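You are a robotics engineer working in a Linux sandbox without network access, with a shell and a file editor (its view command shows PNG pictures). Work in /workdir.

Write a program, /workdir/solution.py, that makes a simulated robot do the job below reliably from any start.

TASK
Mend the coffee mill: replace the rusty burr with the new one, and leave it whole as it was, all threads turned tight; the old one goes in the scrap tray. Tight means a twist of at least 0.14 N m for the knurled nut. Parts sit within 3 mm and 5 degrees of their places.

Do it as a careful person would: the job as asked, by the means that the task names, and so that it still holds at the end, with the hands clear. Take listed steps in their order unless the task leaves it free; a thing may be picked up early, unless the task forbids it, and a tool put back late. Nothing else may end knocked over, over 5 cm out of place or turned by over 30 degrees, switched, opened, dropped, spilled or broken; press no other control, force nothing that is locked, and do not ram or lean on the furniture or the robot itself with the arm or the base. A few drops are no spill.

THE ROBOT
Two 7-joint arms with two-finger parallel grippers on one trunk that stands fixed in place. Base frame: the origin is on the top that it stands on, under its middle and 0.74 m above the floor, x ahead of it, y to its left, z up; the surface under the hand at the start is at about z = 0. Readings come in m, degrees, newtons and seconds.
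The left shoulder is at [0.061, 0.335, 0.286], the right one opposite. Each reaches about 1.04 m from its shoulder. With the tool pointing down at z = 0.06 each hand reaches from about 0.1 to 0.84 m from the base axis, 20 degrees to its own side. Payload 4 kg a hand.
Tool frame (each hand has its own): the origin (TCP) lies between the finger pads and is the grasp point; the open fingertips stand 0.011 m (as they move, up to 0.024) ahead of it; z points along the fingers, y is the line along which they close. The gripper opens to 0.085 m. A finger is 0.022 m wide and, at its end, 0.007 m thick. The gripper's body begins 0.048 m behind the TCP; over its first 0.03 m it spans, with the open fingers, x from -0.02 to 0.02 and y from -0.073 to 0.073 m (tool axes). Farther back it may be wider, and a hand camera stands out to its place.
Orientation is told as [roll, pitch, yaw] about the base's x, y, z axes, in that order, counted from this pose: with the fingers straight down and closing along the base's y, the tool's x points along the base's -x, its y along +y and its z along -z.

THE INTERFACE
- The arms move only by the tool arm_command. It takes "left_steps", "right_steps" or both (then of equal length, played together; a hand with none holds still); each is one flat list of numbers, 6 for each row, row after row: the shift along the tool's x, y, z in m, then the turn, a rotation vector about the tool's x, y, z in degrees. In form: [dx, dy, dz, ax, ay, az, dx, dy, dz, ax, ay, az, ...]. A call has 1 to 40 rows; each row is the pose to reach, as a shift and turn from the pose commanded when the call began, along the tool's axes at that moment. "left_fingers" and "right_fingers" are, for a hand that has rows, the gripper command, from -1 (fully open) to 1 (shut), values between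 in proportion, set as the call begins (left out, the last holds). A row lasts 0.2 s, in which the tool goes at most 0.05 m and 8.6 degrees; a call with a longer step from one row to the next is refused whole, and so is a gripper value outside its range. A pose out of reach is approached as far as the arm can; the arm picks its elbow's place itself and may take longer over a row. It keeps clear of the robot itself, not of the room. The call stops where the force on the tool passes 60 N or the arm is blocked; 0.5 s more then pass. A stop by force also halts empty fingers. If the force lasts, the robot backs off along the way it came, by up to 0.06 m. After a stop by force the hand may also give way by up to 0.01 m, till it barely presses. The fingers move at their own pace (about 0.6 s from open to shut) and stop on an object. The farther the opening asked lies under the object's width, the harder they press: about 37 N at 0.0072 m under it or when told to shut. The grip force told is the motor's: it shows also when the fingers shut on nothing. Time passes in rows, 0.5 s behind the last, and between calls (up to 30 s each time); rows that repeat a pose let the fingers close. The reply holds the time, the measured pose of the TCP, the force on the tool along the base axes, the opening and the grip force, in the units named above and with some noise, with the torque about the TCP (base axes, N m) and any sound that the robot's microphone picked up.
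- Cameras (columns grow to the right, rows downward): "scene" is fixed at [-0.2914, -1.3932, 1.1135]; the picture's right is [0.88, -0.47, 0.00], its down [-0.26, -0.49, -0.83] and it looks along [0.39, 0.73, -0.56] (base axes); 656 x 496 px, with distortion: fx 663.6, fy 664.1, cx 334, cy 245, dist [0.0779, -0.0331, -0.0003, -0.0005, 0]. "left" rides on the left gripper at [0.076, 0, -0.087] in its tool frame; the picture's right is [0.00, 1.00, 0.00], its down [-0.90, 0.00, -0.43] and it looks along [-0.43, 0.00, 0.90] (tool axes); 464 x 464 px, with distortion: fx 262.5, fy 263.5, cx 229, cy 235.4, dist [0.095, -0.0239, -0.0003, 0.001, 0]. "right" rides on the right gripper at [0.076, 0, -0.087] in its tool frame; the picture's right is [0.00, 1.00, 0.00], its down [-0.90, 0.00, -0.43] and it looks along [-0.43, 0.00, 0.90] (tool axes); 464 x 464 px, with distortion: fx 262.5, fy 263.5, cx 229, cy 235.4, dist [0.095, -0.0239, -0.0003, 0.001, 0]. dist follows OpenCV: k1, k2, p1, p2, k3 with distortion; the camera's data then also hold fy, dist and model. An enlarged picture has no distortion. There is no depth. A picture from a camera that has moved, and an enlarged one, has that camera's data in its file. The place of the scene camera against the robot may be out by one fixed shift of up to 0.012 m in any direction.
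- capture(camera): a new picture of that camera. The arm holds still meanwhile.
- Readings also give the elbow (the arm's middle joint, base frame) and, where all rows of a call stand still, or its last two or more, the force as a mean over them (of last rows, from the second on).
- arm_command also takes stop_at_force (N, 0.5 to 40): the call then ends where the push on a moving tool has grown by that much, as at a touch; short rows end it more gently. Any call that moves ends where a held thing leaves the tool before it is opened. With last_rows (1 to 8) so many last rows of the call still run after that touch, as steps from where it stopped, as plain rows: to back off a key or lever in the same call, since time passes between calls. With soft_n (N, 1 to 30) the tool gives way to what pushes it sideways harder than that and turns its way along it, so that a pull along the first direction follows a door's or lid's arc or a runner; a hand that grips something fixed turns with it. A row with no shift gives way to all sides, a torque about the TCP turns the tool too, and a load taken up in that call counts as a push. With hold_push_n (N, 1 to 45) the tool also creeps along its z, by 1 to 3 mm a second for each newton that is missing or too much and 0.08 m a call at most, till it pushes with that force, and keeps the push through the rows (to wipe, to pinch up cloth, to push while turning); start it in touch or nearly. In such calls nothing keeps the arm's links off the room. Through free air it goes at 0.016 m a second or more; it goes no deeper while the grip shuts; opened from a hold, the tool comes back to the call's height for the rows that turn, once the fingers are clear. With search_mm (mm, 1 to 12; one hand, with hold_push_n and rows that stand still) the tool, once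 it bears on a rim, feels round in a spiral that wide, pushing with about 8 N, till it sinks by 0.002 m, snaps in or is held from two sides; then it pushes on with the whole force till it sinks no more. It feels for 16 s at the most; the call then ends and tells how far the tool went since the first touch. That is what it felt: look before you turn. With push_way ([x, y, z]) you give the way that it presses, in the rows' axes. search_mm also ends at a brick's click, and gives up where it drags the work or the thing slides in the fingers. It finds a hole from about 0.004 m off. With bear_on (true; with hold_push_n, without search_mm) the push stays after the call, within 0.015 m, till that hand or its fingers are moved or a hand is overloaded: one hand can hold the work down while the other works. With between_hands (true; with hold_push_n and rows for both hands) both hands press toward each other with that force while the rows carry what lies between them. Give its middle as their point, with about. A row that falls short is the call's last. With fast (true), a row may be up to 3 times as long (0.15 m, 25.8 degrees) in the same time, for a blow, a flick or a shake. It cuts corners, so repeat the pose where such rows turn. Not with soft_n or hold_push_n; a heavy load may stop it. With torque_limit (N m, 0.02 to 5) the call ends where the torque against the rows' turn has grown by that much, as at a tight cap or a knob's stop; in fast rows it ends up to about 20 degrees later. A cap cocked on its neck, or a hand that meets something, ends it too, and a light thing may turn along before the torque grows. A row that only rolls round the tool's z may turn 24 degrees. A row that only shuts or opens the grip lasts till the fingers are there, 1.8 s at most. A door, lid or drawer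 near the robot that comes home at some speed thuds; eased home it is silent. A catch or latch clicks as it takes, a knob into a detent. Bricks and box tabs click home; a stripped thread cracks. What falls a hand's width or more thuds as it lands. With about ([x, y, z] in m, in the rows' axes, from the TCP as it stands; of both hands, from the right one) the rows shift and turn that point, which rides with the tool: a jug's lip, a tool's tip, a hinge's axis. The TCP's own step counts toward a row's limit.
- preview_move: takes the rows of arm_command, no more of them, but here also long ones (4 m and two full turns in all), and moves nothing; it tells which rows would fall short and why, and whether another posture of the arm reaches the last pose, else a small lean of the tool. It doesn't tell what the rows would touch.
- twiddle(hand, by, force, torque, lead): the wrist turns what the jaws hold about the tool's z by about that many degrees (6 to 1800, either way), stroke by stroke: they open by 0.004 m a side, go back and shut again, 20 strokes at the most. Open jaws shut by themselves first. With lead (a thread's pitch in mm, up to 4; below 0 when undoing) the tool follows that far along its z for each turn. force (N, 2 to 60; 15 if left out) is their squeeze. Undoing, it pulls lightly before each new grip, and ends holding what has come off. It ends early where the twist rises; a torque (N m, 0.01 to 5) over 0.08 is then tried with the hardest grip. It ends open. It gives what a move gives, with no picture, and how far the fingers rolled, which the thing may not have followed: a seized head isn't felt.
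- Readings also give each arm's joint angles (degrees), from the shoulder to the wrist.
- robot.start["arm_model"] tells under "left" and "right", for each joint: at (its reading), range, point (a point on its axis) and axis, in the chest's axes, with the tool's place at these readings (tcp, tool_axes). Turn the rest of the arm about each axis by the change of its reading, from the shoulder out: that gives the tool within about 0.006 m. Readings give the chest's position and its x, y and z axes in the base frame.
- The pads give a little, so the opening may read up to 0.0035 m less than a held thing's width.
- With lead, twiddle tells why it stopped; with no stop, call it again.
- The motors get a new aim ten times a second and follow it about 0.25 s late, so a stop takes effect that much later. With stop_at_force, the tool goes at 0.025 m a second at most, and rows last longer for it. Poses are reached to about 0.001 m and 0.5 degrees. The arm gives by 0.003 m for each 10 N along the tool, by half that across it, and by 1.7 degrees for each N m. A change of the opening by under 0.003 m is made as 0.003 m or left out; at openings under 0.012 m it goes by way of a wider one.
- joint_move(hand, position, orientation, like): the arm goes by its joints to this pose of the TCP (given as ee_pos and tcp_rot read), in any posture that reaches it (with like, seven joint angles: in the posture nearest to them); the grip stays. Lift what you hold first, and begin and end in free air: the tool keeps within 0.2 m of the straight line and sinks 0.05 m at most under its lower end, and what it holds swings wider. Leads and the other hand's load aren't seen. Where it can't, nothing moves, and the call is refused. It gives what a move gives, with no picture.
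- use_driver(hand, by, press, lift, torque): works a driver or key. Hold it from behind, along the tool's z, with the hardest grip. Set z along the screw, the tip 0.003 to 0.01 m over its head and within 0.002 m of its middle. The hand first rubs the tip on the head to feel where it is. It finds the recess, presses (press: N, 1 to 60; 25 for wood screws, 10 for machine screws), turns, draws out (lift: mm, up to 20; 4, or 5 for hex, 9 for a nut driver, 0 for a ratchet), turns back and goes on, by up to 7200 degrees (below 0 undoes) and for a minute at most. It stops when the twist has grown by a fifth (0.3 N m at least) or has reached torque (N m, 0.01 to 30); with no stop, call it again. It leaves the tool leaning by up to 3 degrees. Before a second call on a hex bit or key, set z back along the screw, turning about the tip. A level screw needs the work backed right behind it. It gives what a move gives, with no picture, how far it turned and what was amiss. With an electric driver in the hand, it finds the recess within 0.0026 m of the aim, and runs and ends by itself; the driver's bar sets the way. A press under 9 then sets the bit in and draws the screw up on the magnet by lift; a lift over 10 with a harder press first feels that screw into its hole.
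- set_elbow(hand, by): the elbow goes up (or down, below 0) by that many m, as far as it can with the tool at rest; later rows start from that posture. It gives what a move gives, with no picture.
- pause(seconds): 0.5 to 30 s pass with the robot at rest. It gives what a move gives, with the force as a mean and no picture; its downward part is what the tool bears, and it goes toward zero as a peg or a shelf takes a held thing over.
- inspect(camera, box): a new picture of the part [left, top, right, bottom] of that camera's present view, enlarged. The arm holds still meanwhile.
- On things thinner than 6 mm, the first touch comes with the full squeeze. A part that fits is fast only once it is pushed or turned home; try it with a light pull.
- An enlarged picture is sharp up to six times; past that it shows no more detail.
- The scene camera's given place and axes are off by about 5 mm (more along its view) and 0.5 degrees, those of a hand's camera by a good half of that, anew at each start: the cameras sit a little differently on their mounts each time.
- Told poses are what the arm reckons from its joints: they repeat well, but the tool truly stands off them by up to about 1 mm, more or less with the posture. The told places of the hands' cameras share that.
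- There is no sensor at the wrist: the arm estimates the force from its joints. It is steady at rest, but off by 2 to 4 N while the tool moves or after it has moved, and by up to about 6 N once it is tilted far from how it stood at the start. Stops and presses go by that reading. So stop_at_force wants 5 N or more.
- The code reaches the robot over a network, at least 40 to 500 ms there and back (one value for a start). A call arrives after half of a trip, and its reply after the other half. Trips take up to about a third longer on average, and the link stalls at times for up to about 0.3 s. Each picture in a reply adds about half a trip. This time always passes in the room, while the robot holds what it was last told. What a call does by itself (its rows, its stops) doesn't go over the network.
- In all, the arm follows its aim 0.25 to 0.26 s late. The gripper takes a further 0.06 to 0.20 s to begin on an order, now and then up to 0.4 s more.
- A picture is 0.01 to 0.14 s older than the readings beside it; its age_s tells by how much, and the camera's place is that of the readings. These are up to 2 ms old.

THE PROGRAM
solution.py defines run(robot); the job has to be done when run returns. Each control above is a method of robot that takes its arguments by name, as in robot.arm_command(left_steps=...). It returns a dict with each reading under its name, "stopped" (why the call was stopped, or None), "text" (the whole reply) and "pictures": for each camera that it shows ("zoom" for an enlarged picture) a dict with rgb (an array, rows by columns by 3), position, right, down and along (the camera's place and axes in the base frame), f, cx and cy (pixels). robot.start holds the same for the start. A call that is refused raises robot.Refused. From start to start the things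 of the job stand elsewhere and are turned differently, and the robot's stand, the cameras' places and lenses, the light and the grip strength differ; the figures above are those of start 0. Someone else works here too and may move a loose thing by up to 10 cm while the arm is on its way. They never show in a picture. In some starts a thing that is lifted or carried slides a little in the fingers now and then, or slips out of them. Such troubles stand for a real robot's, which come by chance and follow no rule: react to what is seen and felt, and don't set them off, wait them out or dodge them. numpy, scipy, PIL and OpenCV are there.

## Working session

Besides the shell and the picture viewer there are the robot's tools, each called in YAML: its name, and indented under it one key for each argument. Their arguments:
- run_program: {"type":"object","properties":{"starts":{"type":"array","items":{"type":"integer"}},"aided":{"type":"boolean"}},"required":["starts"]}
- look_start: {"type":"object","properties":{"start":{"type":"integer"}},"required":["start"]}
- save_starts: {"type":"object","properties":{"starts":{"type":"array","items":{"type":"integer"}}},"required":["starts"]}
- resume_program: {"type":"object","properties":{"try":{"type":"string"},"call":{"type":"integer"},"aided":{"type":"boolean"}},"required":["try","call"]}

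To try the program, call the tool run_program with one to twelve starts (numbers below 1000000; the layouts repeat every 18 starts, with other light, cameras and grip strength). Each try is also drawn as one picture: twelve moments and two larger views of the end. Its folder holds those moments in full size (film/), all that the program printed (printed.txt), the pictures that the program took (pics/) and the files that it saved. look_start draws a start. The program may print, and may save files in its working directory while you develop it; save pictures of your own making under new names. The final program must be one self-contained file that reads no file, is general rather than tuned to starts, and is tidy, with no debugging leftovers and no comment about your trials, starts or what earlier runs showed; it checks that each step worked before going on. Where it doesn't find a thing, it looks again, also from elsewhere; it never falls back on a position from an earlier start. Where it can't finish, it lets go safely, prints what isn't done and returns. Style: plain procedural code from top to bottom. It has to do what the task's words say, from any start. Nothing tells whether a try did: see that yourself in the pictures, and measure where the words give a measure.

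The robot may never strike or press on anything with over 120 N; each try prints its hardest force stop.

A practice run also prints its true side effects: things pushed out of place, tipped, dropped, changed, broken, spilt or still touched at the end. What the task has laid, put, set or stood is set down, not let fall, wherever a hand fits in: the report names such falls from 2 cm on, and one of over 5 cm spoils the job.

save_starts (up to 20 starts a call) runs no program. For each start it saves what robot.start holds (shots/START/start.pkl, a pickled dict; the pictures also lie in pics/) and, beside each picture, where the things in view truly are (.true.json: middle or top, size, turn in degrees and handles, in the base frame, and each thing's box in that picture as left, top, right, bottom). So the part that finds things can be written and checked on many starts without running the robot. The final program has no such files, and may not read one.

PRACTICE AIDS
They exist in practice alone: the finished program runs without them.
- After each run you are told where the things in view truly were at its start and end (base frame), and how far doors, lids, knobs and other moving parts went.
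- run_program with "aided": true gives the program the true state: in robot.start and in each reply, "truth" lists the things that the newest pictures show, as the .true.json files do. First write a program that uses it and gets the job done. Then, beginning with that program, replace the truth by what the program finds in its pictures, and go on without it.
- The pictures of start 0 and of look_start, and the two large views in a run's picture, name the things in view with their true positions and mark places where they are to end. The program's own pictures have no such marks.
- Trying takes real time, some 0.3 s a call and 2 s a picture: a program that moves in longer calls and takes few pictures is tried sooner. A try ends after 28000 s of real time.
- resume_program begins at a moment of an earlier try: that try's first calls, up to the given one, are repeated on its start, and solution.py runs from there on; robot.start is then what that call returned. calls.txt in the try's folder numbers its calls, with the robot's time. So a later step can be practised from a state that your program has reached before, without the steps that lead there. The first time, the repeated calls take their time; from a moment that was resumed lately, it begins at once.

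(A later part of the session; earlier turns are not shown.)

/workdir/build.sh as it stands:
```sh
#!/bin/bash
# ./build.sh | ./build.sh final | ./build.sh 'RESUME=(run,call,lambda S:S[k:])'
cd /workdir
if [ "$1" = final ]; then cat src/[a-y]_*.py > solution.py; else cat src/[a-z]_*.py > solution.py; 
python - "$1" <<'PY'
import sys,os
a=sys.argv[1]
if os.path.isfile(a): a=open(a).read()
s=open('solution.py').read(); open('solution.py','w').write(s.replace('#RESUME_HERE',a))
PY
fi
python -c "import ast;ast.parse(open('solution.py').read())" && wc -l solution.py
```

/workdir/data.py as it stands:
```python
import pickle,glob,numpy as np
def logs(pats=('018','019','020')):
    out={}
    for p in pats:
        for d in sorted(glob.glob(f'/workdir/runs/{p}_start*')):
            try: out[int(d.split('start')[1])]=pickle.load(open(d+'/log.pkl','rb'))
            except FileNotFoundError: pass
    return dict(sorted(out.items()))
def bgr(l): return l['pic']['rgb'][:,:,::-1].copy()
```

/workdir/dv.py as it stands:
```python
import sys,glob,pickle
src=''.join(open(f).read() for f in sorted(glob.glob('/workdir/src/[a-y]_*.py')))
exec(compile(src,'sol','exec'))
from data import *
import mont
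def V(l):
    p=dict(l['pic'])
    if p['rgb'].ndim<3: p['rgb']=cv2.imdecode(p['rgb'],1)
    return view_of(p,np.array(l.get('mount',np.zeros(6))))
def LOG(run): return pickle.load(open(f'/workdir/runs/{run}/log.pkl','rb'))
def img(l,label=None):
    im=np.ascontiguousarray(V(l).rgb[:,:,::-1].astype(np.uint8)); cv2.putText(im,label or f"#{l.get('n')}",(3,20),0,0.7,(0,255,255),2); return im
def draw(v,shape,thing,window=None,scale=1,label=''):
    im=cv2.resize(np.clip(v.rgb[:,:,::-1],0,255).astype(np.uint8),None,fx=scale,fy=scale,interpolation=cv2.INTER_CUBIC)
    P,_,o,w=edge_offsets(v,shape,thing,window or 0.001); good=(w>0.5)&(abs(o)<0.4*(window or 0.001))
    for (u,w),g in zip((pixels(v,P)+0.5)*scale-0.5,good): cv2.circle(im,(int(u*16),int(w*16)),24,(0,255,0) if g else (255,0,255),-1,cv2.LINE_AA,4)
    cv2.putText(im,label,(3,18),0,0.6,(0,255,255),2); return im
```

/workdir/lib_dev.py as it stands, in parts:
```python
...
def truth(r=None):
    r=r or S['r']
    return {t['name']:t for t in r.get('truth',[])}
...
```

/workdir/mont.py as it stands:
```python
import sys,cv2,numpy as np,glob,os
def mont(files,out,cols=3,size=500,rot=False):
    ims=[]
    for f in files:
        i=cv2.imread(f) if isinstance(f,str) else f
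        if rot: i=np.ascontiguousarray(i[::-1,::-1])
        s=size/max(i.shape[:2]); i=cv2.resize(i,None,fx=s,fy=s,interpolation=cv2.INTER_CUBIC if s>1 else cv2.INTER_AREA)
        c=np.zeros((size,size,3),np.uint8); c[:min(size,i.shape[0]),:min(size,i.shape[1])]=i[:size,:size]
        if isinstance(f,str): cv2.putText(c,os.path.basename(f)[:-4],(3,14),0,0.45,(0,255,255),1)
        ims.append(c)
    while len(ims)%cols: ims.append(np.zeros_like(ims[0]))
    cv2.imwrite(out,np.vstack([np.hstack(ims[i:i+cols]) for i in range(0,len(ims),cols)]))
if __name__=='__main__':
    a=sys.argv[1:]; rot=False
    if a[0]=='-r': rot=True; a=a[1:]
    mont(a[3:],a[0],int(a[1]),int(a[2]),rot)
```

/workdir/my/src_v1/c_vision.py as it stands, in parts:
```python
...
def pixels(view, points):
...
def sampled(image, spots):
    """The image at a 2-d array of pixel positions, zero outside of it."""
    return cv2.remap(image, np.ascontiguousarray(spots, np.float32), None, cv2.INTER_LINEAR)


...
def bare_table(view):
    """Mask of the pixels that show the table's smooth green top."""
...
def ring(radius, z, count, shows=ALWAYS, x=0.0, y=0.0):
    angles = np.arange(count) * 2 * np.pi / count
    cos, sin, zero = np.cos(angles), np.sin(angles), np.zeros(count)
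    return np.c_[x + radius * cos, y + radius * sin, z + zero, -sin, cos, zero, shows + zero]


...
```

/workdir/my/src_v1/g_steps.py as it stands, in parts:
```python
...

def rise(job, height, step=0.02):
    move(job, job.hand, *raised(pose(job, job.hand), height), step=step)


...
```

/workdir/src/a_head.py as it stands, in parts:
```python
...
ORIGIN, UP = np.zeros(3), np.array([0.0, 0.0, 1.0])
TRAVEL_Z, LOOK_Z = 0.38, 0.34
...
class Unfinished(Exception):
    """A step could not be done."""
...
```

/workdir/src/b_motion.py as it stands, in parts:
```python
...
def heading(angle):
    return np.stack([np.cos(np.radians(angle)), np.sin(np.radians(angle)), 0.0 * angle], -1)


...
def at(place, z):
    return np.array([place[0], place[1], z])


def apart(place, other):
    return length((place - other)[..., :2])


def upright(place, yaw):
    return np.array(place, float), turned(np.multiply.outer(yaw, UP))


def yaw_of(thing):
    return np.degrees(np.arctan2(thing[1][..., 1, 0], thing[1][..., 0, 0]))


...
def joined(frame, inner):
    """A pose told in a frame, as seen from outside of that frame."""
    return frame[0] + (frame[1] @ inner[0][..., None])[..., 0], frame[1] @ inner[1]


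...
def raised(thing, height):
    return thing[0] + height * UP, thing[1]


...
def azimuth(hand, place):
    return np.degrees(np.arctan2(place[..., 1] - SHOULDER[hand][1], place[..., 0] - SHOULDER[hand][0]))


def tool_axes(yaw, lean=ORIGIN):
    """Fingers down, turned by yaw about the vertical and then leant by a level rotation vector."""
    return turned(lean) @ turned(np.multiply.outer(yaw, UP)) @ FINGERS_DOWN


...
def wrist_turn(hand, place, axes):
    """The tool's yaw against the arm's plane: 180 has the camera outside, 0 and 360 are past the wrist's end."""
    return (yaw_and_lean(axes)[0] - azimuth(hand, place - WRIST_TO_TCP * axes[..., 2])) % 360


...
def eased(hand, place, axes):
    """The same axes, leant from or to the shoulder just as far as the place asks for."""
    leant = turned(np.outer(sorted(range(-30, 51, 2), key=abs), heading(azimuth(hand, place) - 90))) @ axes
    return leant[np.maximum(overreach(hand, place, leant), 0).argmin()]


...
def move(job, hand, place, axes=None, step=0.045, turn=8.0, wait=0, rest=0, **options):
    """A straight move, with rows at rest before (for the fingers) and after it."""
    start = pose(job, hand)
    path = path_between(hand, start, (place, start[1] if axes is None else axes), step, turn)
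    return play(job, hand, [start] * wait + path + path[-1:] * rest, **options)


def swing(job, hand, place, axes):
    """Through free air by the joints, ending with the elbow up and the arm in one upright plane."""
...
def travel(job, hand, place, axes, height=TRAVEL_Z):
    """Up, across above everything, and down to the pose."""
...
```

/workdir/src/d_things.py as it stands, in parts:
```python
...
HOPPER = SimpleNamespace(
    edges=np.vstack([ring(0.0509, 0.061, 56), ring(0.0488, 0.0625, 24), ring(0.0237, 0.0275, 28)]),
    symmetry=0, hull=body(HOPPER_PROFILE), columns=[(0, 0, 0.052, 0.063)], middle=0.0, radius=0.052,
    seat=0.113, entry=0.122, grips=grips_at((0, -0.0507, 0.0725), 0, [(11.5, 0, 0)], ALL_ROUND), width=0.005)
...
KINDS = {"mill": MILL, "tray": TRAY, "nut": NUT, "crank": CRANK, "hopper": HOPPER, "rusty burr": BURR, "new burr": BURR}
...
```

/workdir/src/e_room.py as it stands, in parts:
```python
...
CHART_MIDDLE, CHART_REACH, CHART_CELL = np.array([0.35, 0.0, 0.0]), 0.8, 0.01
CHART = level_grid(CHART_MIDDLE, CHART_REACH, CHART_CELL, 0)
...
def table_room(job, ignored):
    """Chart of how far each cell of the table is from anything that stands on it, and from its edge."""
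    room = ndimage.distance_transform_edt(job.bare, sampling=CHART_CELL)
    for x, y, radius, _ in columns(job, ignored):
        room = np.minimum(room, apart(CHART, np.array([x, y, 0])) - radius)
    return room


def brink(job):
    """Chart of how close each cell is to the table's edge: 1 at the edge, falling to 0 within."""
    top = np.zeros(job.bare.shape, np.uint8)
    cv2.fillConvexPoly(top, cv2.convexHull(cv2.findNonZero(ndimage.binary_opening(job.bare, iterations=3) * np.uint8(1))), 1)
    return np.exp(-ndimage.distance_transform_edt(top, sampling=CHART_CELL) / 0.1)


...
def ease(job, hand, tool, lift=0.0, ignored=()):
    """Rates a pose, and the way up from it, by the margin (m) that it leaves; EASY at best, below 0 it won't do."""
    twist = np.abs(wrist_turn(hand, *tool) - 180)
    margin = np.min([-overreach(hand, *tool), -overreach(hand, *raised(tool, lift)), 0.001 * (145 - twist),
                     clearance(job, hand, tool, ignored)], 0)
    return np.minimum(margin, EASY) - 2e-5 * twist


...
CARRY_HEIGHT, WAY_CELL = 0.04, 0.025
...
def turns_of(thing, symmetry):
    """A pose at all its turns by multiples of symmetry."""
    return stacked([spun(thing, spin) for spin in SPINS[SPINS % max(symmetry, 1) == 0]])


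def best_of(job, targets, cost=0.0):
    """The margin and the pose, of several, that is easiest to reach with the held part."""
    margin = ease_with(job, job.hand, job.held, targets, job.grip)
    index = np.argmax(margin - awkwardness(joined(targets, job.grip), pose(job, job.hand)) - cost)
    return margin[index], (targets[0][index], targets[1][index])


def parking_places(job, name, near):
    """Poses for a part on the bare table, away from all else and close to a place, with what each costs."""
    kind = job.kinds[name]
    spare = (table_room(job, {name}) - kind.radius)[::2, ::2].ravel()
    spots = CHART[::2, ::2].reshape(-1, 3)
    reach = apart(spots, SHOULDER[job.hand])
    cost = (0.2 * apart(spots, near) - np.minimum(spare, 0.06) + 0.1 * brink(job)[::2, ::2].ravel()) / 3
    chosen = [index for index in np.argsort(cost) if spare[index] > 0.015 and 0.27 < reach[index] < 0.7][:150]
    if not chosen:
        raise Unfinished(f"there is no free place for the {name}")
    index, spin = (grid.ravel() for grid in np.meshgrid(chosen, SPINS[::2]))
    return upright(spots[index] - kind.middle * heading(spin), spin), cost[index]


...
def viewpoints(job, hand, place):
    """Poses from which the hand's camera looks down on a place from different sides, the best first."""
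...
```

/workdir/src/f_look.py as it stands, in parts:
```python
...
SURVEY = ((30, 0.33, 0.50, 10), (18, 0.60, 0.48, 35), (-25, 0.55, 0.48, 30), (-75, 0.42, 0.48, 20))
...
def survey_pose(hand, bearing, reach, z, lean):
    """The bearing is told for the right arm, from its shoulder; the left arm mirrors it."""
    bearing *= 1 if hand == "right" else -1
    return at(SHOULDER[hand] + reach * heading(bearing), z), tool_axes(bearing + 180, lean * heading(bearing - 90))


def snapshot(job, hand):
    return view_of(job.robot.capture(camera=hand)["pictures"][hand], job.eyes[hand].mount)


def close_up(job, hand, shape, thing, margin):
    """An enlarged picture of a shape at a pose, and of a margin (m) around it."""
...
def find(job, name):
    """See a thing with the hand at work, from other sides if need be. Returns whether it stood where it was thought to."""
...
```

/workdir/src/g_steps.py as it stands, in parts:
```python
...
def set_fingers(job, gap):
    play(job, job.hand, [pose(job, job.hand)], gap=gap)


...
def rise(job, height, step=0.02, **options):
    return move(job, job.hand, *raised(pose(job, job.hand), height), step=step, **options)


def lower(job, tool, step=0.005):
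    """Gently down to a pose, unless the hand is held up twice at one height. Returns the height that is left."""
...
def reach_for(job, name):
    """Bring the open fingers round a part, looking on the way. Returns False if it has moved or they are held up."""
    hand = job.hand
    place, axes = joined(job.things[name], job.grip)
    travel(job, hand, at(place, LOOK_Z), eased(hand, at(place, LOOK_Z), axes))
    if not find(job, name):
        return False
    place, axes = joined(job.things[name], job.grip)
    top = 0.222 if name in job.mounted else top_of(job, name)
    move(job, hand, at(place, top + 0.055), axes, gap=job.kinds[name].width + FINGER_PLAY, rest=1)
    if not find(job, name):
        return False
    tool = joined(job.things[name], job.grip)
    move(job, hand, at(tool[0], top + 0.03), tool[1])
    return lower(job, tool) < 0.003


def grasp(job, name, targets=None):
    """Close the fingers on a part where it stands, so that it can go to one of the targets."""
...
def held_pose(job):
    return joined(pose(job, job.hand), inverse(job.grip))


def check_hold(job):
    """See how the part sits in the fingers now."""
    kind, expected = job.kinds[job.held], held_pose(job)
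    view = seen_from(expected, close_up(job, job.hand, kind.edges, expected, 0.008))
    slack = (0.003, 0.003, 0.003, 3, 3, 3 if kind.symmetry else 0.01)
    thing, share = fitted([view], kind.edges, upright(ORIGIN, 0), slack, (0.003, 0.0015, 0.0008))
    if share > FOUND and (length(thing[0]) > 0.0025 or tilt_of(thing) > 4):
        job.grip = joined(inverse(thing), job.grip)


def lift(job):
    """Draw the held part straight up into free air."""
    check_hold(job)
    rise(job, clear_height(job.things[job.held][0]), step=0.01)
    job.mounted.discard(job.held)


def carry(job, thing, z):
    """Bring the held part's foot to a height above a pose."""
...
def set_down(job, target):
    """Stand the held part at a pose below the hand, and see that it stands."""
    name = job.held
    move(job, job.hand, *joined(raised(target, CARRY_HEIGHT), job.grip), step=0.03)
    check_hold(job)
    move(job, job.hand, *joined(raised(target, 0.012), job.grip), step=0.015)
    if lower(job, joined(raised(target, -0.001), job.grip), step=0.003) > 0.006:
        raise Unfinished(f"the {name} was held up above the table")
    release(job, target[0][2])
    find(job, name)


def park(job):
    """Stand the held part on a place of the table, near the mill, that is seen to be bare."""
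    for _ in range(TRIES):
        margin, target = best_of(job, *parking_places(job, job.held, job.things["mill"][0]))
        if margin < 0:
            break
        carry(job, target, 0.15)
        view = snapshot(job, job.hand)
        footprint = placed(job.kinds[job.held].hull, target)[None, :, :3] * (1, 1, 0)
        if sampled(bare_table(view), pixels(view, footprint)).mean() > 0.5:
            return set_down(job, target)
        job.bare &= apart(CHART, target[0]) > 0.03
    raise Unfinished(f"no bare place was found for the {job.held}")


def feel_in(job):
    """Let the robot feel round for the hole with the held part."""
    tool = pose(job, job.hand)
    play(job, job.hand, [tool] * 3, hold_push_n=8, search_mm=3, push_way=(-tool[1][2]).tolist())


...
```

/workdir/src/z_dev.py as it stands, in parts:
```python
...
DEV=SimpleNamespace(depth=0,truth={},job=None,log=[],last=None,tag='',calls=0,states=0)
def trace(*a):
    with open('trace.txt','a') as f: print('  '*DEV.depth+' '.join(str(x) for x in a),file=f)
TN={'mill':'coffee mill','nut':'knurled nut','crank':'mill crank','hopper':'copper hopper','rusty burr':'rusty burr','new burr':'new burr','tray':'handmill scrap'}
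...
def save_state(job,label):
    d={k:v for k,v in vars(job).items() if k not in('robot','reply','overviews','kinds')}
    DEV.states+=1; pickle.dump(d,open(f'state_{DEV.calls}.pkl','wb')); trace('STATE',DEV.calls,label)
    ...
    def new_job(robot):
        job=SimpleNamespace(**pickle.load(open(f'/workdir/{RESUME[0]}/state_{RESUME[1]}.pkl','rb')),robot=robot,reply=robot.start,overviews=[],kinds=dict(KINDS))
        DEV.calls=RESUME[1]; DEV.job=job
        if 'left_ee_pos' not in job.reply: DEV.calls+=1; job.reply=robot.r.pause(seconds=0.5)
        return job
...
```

View /workdir/my/a.png

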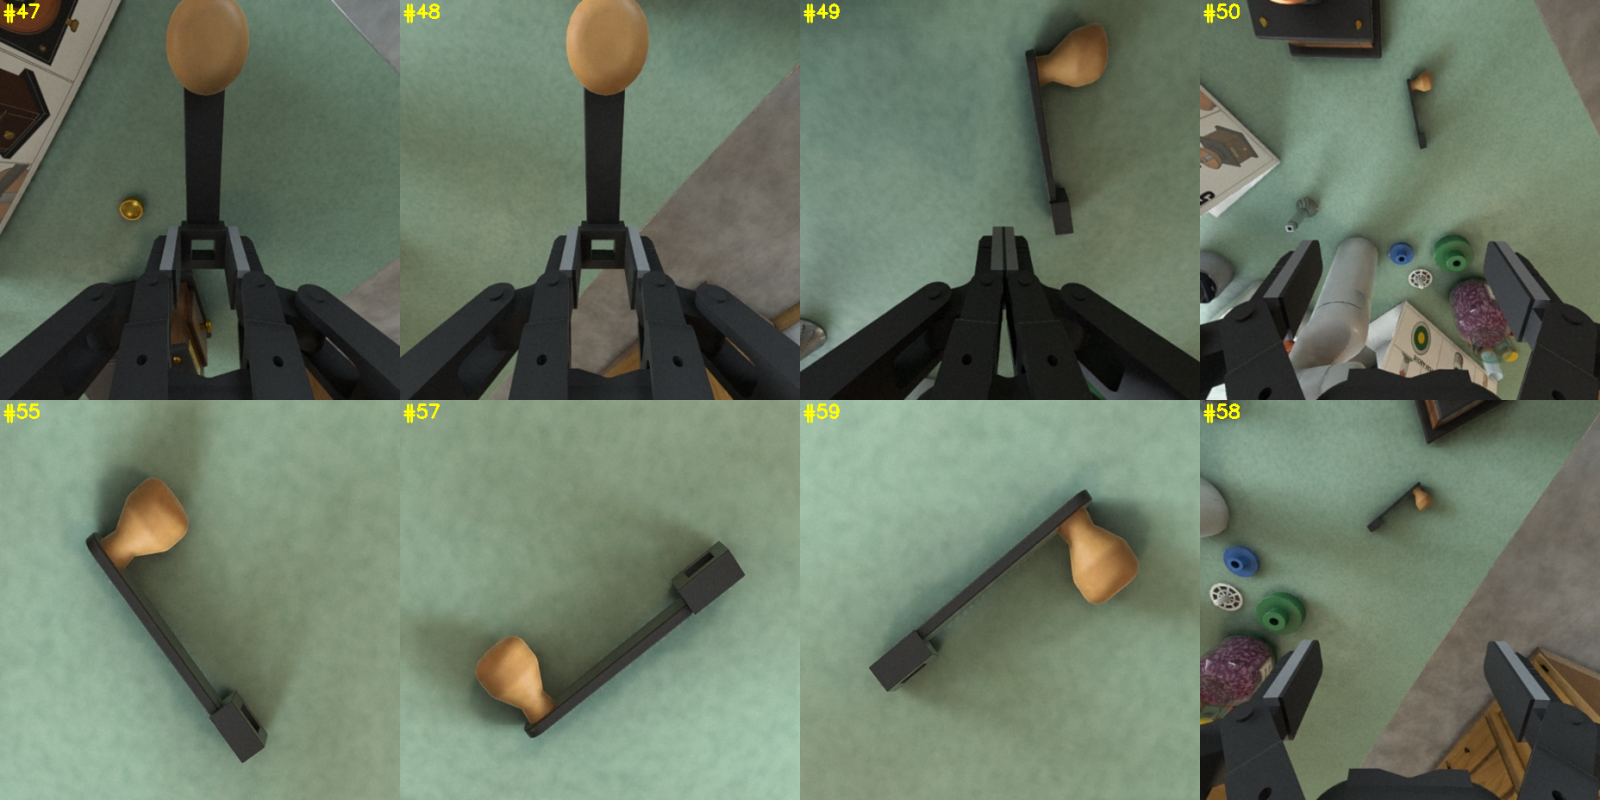

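```bash
cd /workdir && python - <<'EOF'
def sub(f,a,b,cnt=1):
    s=open(f).read(); assert a in s,(f,a); open(f,'w').write(s.replace(a,b,cnt))
g='src/g_steps.py'
s=open(g).read(); a=s.index('def park('); b=s.index('def feel_in')
s=s[:a]+'''def park(job):
    """Stand the held part on the bare table near the mill."""
    margin, target = best_of(job, *parking_places(job, job.held, job.things["mill"][0]))
    if margin < -0.005:
        raise Unfinished(f"there is no free place for the {job.held}")
    carry(job, target, CARRY_HEIGHT)
    set_down(job, target)


'''+s[b:]
s=s.replace('''    if not find(job, name):
        return False
    place, axes''','''    job.glance = snapshot(job, hand)
    if not find(job, name):
        return False
    place, axes''',1)
s=s.replace('''    move(job, job.hand, *joined(raised(target, CARRY_HEIGHT), job.grip), step=0.03)
    check_hold(job)''','''    check_hold(job)''').replace('step=0.015)\n    if lower(job, joined(raised(target, -0.001)','step=0.02)\n    if lower(job, joined(raised(target, -0.001)')
open(g,'w').write(s)
e='src/e_room.py'
sub(e,'''    cost = (0.2 * apart(spots, near) - np.minimum(spare, 0.06) + 0.1 * brink(job)[::2, ::2].ravel()) / 3
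''','''    seen = ndimage.distance_transform_edt(sampled(bare_table(job.glance), pixels(job.glance, CHART)) > 0.5, CHART_CELL)
    risk = 0.1 * brink(job) + 0.04 * (seen < kind.radius + 0.01)
    cost = (0.2 * apart(spots, near) - np.minimum(spare, 0.06) + risk[::2, ::2].ravel()) / 3
''')
sub('src/z_dev.py',"kinds=dict(KINDS))\n","kinds=dict(KINDS)); job.nut_turns=getattr(job,'nut_turns',0)\n")
sub('src/z_dev.py',"'overviews','kinds')","'overviews','kinds','glance')")
EOF
cat > my/exp1.py <<'EOF'
def show(job,name,spot,lean):
    grasp(job,name); lift(job)
    h=job.hand; o='left' if h=='right' else 'right'
    trace('HAND',h)
    th=upright((0.40,0.0,0.27),yaw_of(held_pose(job)))
    th=best_of(job,turns_of(th,0))[1]
    travel(job,h,*joined(th,job.grip),height=0.36)
    s=1 if o=='left' else -1
    swing(job,o,np.array([0.42,s*0.22,0.30]),tool_axes(90*s,np.array([-s*70,0,0])))
    DEV.tag=('side',name); snapshot(job,o); close_up(job,o,job.kinds[name].hull,held_pose(job),0.015)
    travel(job,o,*survey_pose(o,*SURVEY[-1]))
    spot=np.array(spot); az=azimuth(h,spot)
    ax=tool_axes(az+180,lean*heading(az-90))
    travel(job,h,at(spot,0.38),tool_axes(az+180))
    move(job,h,at(spot,0.2),ax); move(job,h,spot,ax)
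    job.held=None; set_fingers(job,0.06); rise(job,0.1); move(job,h,at(spot,0.34),tool_axes(az+180))
    snapshot(job,h); t=DEV.truth[TN[name]]; print(name,t['centre'],t['tilt'],t['yaw'],t['foot_top_z'])
    DEV.tag=('rest',name)
    for tool in viewpoints(job,h,np.array(t['centre']))[:2]:
        travel(job,h,*tool,height=LOOK_Z); snapshot(job,h); close_up(job,h,ring(0.03 if name=='nut' else 0.075,0,12),upright(t['centre'],0),0)
    del job.things[name]
RESUME=('runs/022_start1',186,lambda S:[('a',show,'hopper',(0.78,-0.28,0.1),75),('b',show,'nut',(0.6,0.14,0.075),80),('c',show,'new burr',(0.68,0.06,0.075),75)])
EOF
./build.sh my/exp1.py
```

```text
1367 solution.py
```

View /workdir/start0/pics/000_scene.png

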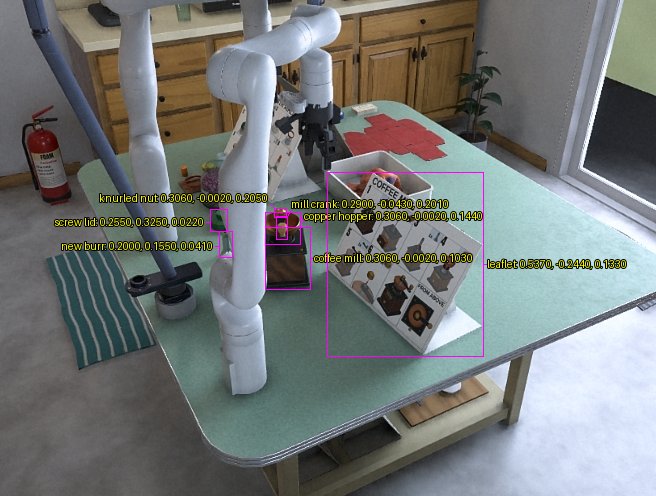

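```bash
cd /workdir && ls runs/022_start5/state* && cat > my/exp1.py <<'EOF'
def show(job,name,z,lean):
    grasp(job,name); lift(job)
    h=job.hand
    spots=CHART[::3,::3].reshape(-1,3); room=table_room(job,{name})[::3,::3].ravel()
    ok=(room>0.08)&(brink(job)[::3,::3].ravel()<0.2); spots=spots[ok]
    best=(-1,)
    for yaw in range(0,360,15):
        ax=tool_axes(yaw,lean*heading(yaw+90)); T=(spots+z*UP,np.tile(ax,(len(spots),1,1)))
        e=ease(job,h,T,0.15,{name})-1e-4*abs(wrist_turn(h,*T)-180)+0.05*np.minimum(room[ok],0.15); i=e.argmax()
        if e[i]>best[0]: best=(e[i],T[0][i],ax,yaw)
    _,spot,ax,yaw=best; trace('SPOT',best[0],spot,yaw)
    travel(job,h,at(spot,0.36),eased(h,at(spot,0.36),tool_axes(yaw)))
    move(job,h,at(spot,0.25),ax); move(job,h,spot,ax)
    job.held=None; set_fingers(job,0.06); rise(job,0.15); move(job,h,at(spot,0.34),eased(h,at(spot,0.34),tool_axes(yaw)))
    snapshot(job,h); t=DEV.truth[TN[name]]; print(name,t['centre'],t['tilt'],t['yaw'],t['foot_top_z'])
    DEV.tag=('rest',name)
    for tool in viewpoints(job,h,np.array(t['centre']))[:3]:
        travel(job,h,*tool,height=LOOK_Z); snapshot(job,h); close_up(job,h,ring(0.03 if name=='nut' else 0.075,0,12),upright(t['centre'],0),0)
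    job.things[name]=upright(at(t['centre'],0),0); job.kinds[name]=HOPPER
RESUME=('runs/022_start5',163,lambda S:[('a',show,'hopper',0.085,72),('b',show,'nut',0.055,80),('c',show,'new burr',0.06,75)])
EOF
./build.sh my/exp1.py; grep STATE runs/022_start5/trace.txt
```

```text
runs/022_start5/state_0.pkl
runs/022_start5/state_111.pkl
runs/022_start5/state_136.pkl
runs/022_start5/state_161.pkl
runs/022_start5/state_177.pkl
runs/022_start5/state_39.pkl
1365 solution.py
STATE 0 ('find_things', ())
STATE 39 ('take_off', ('nut',))
STATE 111 ('take_off', ('crank',))
STATE 136 ('take_off', ('hopper',))
STATE 161 ('scrap_rusty_burr', ())
STATE 177 recover
```

```bash
cd /workdir && sed -i 's/,163,/,161,/' my/exp1.py && ./build.sh my/exp1.py
```

```text
1365 solution.py
```

resume_program:
  try: "runs/022_start5"
  call: 161
  aided: true

```text
start 5: the program crashed; ended at 481 s after 82 calls; force stops 0; side effects: handmill hopper on the floor; picture: runs/024_start5/film.png
truly, at the start (base frame, m): coffee mill middle [0.626, 0.467, 0.103], turned 153.0 degrees; grounds drawer middle [0.634, 0.483, 0.044], turned 153.0 degrees; new burr middle [0.791, 0.491, 0.041], turned 40.0 degrees; copper hopper middle [0.626, 0.467, 0.144], turned 153.0 degrees; mill crank middle [0.587, 0.487, 0.201], turned 153.0 degrees; knurled nut middle [0.626, 0.467, 0.205], turned 153.0 degrees; rusty burr middle [0.626, 0.467, 0.154], turned 153.0 degrees; handmill scrap top [0.233, 0.064, 0.004], turned -145.0 degrees; leaflet middle [0.363, 0.237, 0.133], turned 140.0 degrees; orange t-shirt middle [0.512, -0.168, 0.036], its own corners (two of the hem, then the upper outer ends) [[0.459, -0.227, 0.005], [0.505, -0.171, 0.005], [0.616, -0.203, 0.005], [0.419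, -0.153, 0.005]], the middle of its top edge [0.588, -0.125, 0.009], 20% lying open; enamel basin middle [0.516, -0.177, 0.04], turned -45.0 degrees
truly, at the end (base frame, m): coffee mill middle [0.626, 0.467, 0.103], turned 153.0 degrees; grounds drawer middle [0.634, 0.483, 0.044], turned 153.0 degrees; new burr middle [1.022, 0.274, 0.014], turned 125.0 degrees; copper hopper middle [-0.12, -1.382, -0.702], turned 148.0 degrees; mill crank middle [0.473, 0.622, 0.019], turned -140.0 degrees; knurled nut middle [0.26, -0.372, 0.009], turned 109.0 degrees; rusty burr middle [0.626, 0.466, 0.154], turned 153.0 degrees; handmill scrap top [0.233, 0.064, 0.004], turned -145.0 degrees; screw lid middle [0.933, 0.12, 0.022], turned 135.0 degrees; stoneware weight middle [0.819, 0.107, 0.013], turned 135.0 degrees; jar of red cabbage middle [1.001, -0.004, 0.07], turned 135.0 degrees; press grid middle [0.87, 0.035, 0.016], turned 135.0 degrees
truly, parts that move: red mailer left inner wall turns from 90 (shut) to 0 (open) degrees: 0 at the start, 0 to 0 on the way, 0 at the end; red mailer left wall top turns from 90 (shut) to 0 (open) degrees: 0 at the start, 0 to 0 on the way, 0 at the end; red mailer left outer wall turns from 90 (shut) to 0 (open) degrees: -0 at the start, -0 to -0 on the way, -0 at the end; red mailer left back ear turns from 90 (shut) to 0 (open) degrees: 0 at the start, 0 to 0 on the way, 0 at the end; red mailer left front ear turns from 90 (shut) to 0 (open) degrees: -0 at the start, -0 to -0 on the way, -0 at the end; red mailer left lid wing turns from 90 (shut) to 0 (open) degrees: 0 at the start, 0 to 0 on the way, 0 at the end
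hopper [0.035, -1.303, -0.702] 66 -77.0 [-0.777, -0.628]
nut [0.26, -0.372, 0.009] 180 109.0 [0.0, 0.018]
new burr [1.022, 0.274, 0.014] 100 125.0 [-0.02, 0.048]
Traceback (most recent call last):
  File "solution.py", line 1363, in run
    try: _run(Spy(robot))
         ~~~~^^^^^^^^^^^^
  File "solution.py", line 1222, in run
    print(f"The mill is mended; its nut took a twist of {job.twist:.2f} N m.")
                                                         ^^^^^^^^^
AttributeError: 'types.SimpleNamespace' object has no attribute 'twist'
```

```bash
cd /workdir && grep 'SPOT\|SOUND\|stop' runs/024_start5/trace.txt | cut -c1-150; cat > t6.py <<'EOF'
from dv import *
L=LOG('024_start5')
R=[l for l in L if l['tag'] and l['tag'][0]=='rest']
print([(l['n'],l['tag'][1],l['call'][0]) for l in R])
z=[l for l in R if l['call']=='inspect']
mont.mont([img(l) for l in [L[R[0]['n']-1]]+z[:8]][:8],'my/a.png',4,400)
EOF
python t6.py
```

```text
SPOT 0.03724357097412813 [ 0.27  -0.38   0.085] 105
  SOUND heard thud, thud
SPOT 0.03160232240271037 [ 0.27  -0.38   0.055] 105
SPOT 0.0361370225649579 [1.02 0.28 0.06] 180
  stop: stopped in row 4 (left hand): the arm was blocked (upper arm on something outside); the commanded pose is now the measured one
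[(5, 'hopper', 'c'), (10, 'nut', 'c'), (11, 'nut', 'i'), (12, 'nut', 'c'), (13, 'nut', 'i'), (14, 'nut', 'c'), (15, 'nut', 'i'), (16, 'nut', 'c'), (21, 'new burr', 'c'), (22, 'new burr', 'i'), (23, 'new burr', 'c'), (24, 'new burr', 'i'), (25, 'new burr', 'c'), (26, 'new burr', 'i')]
```

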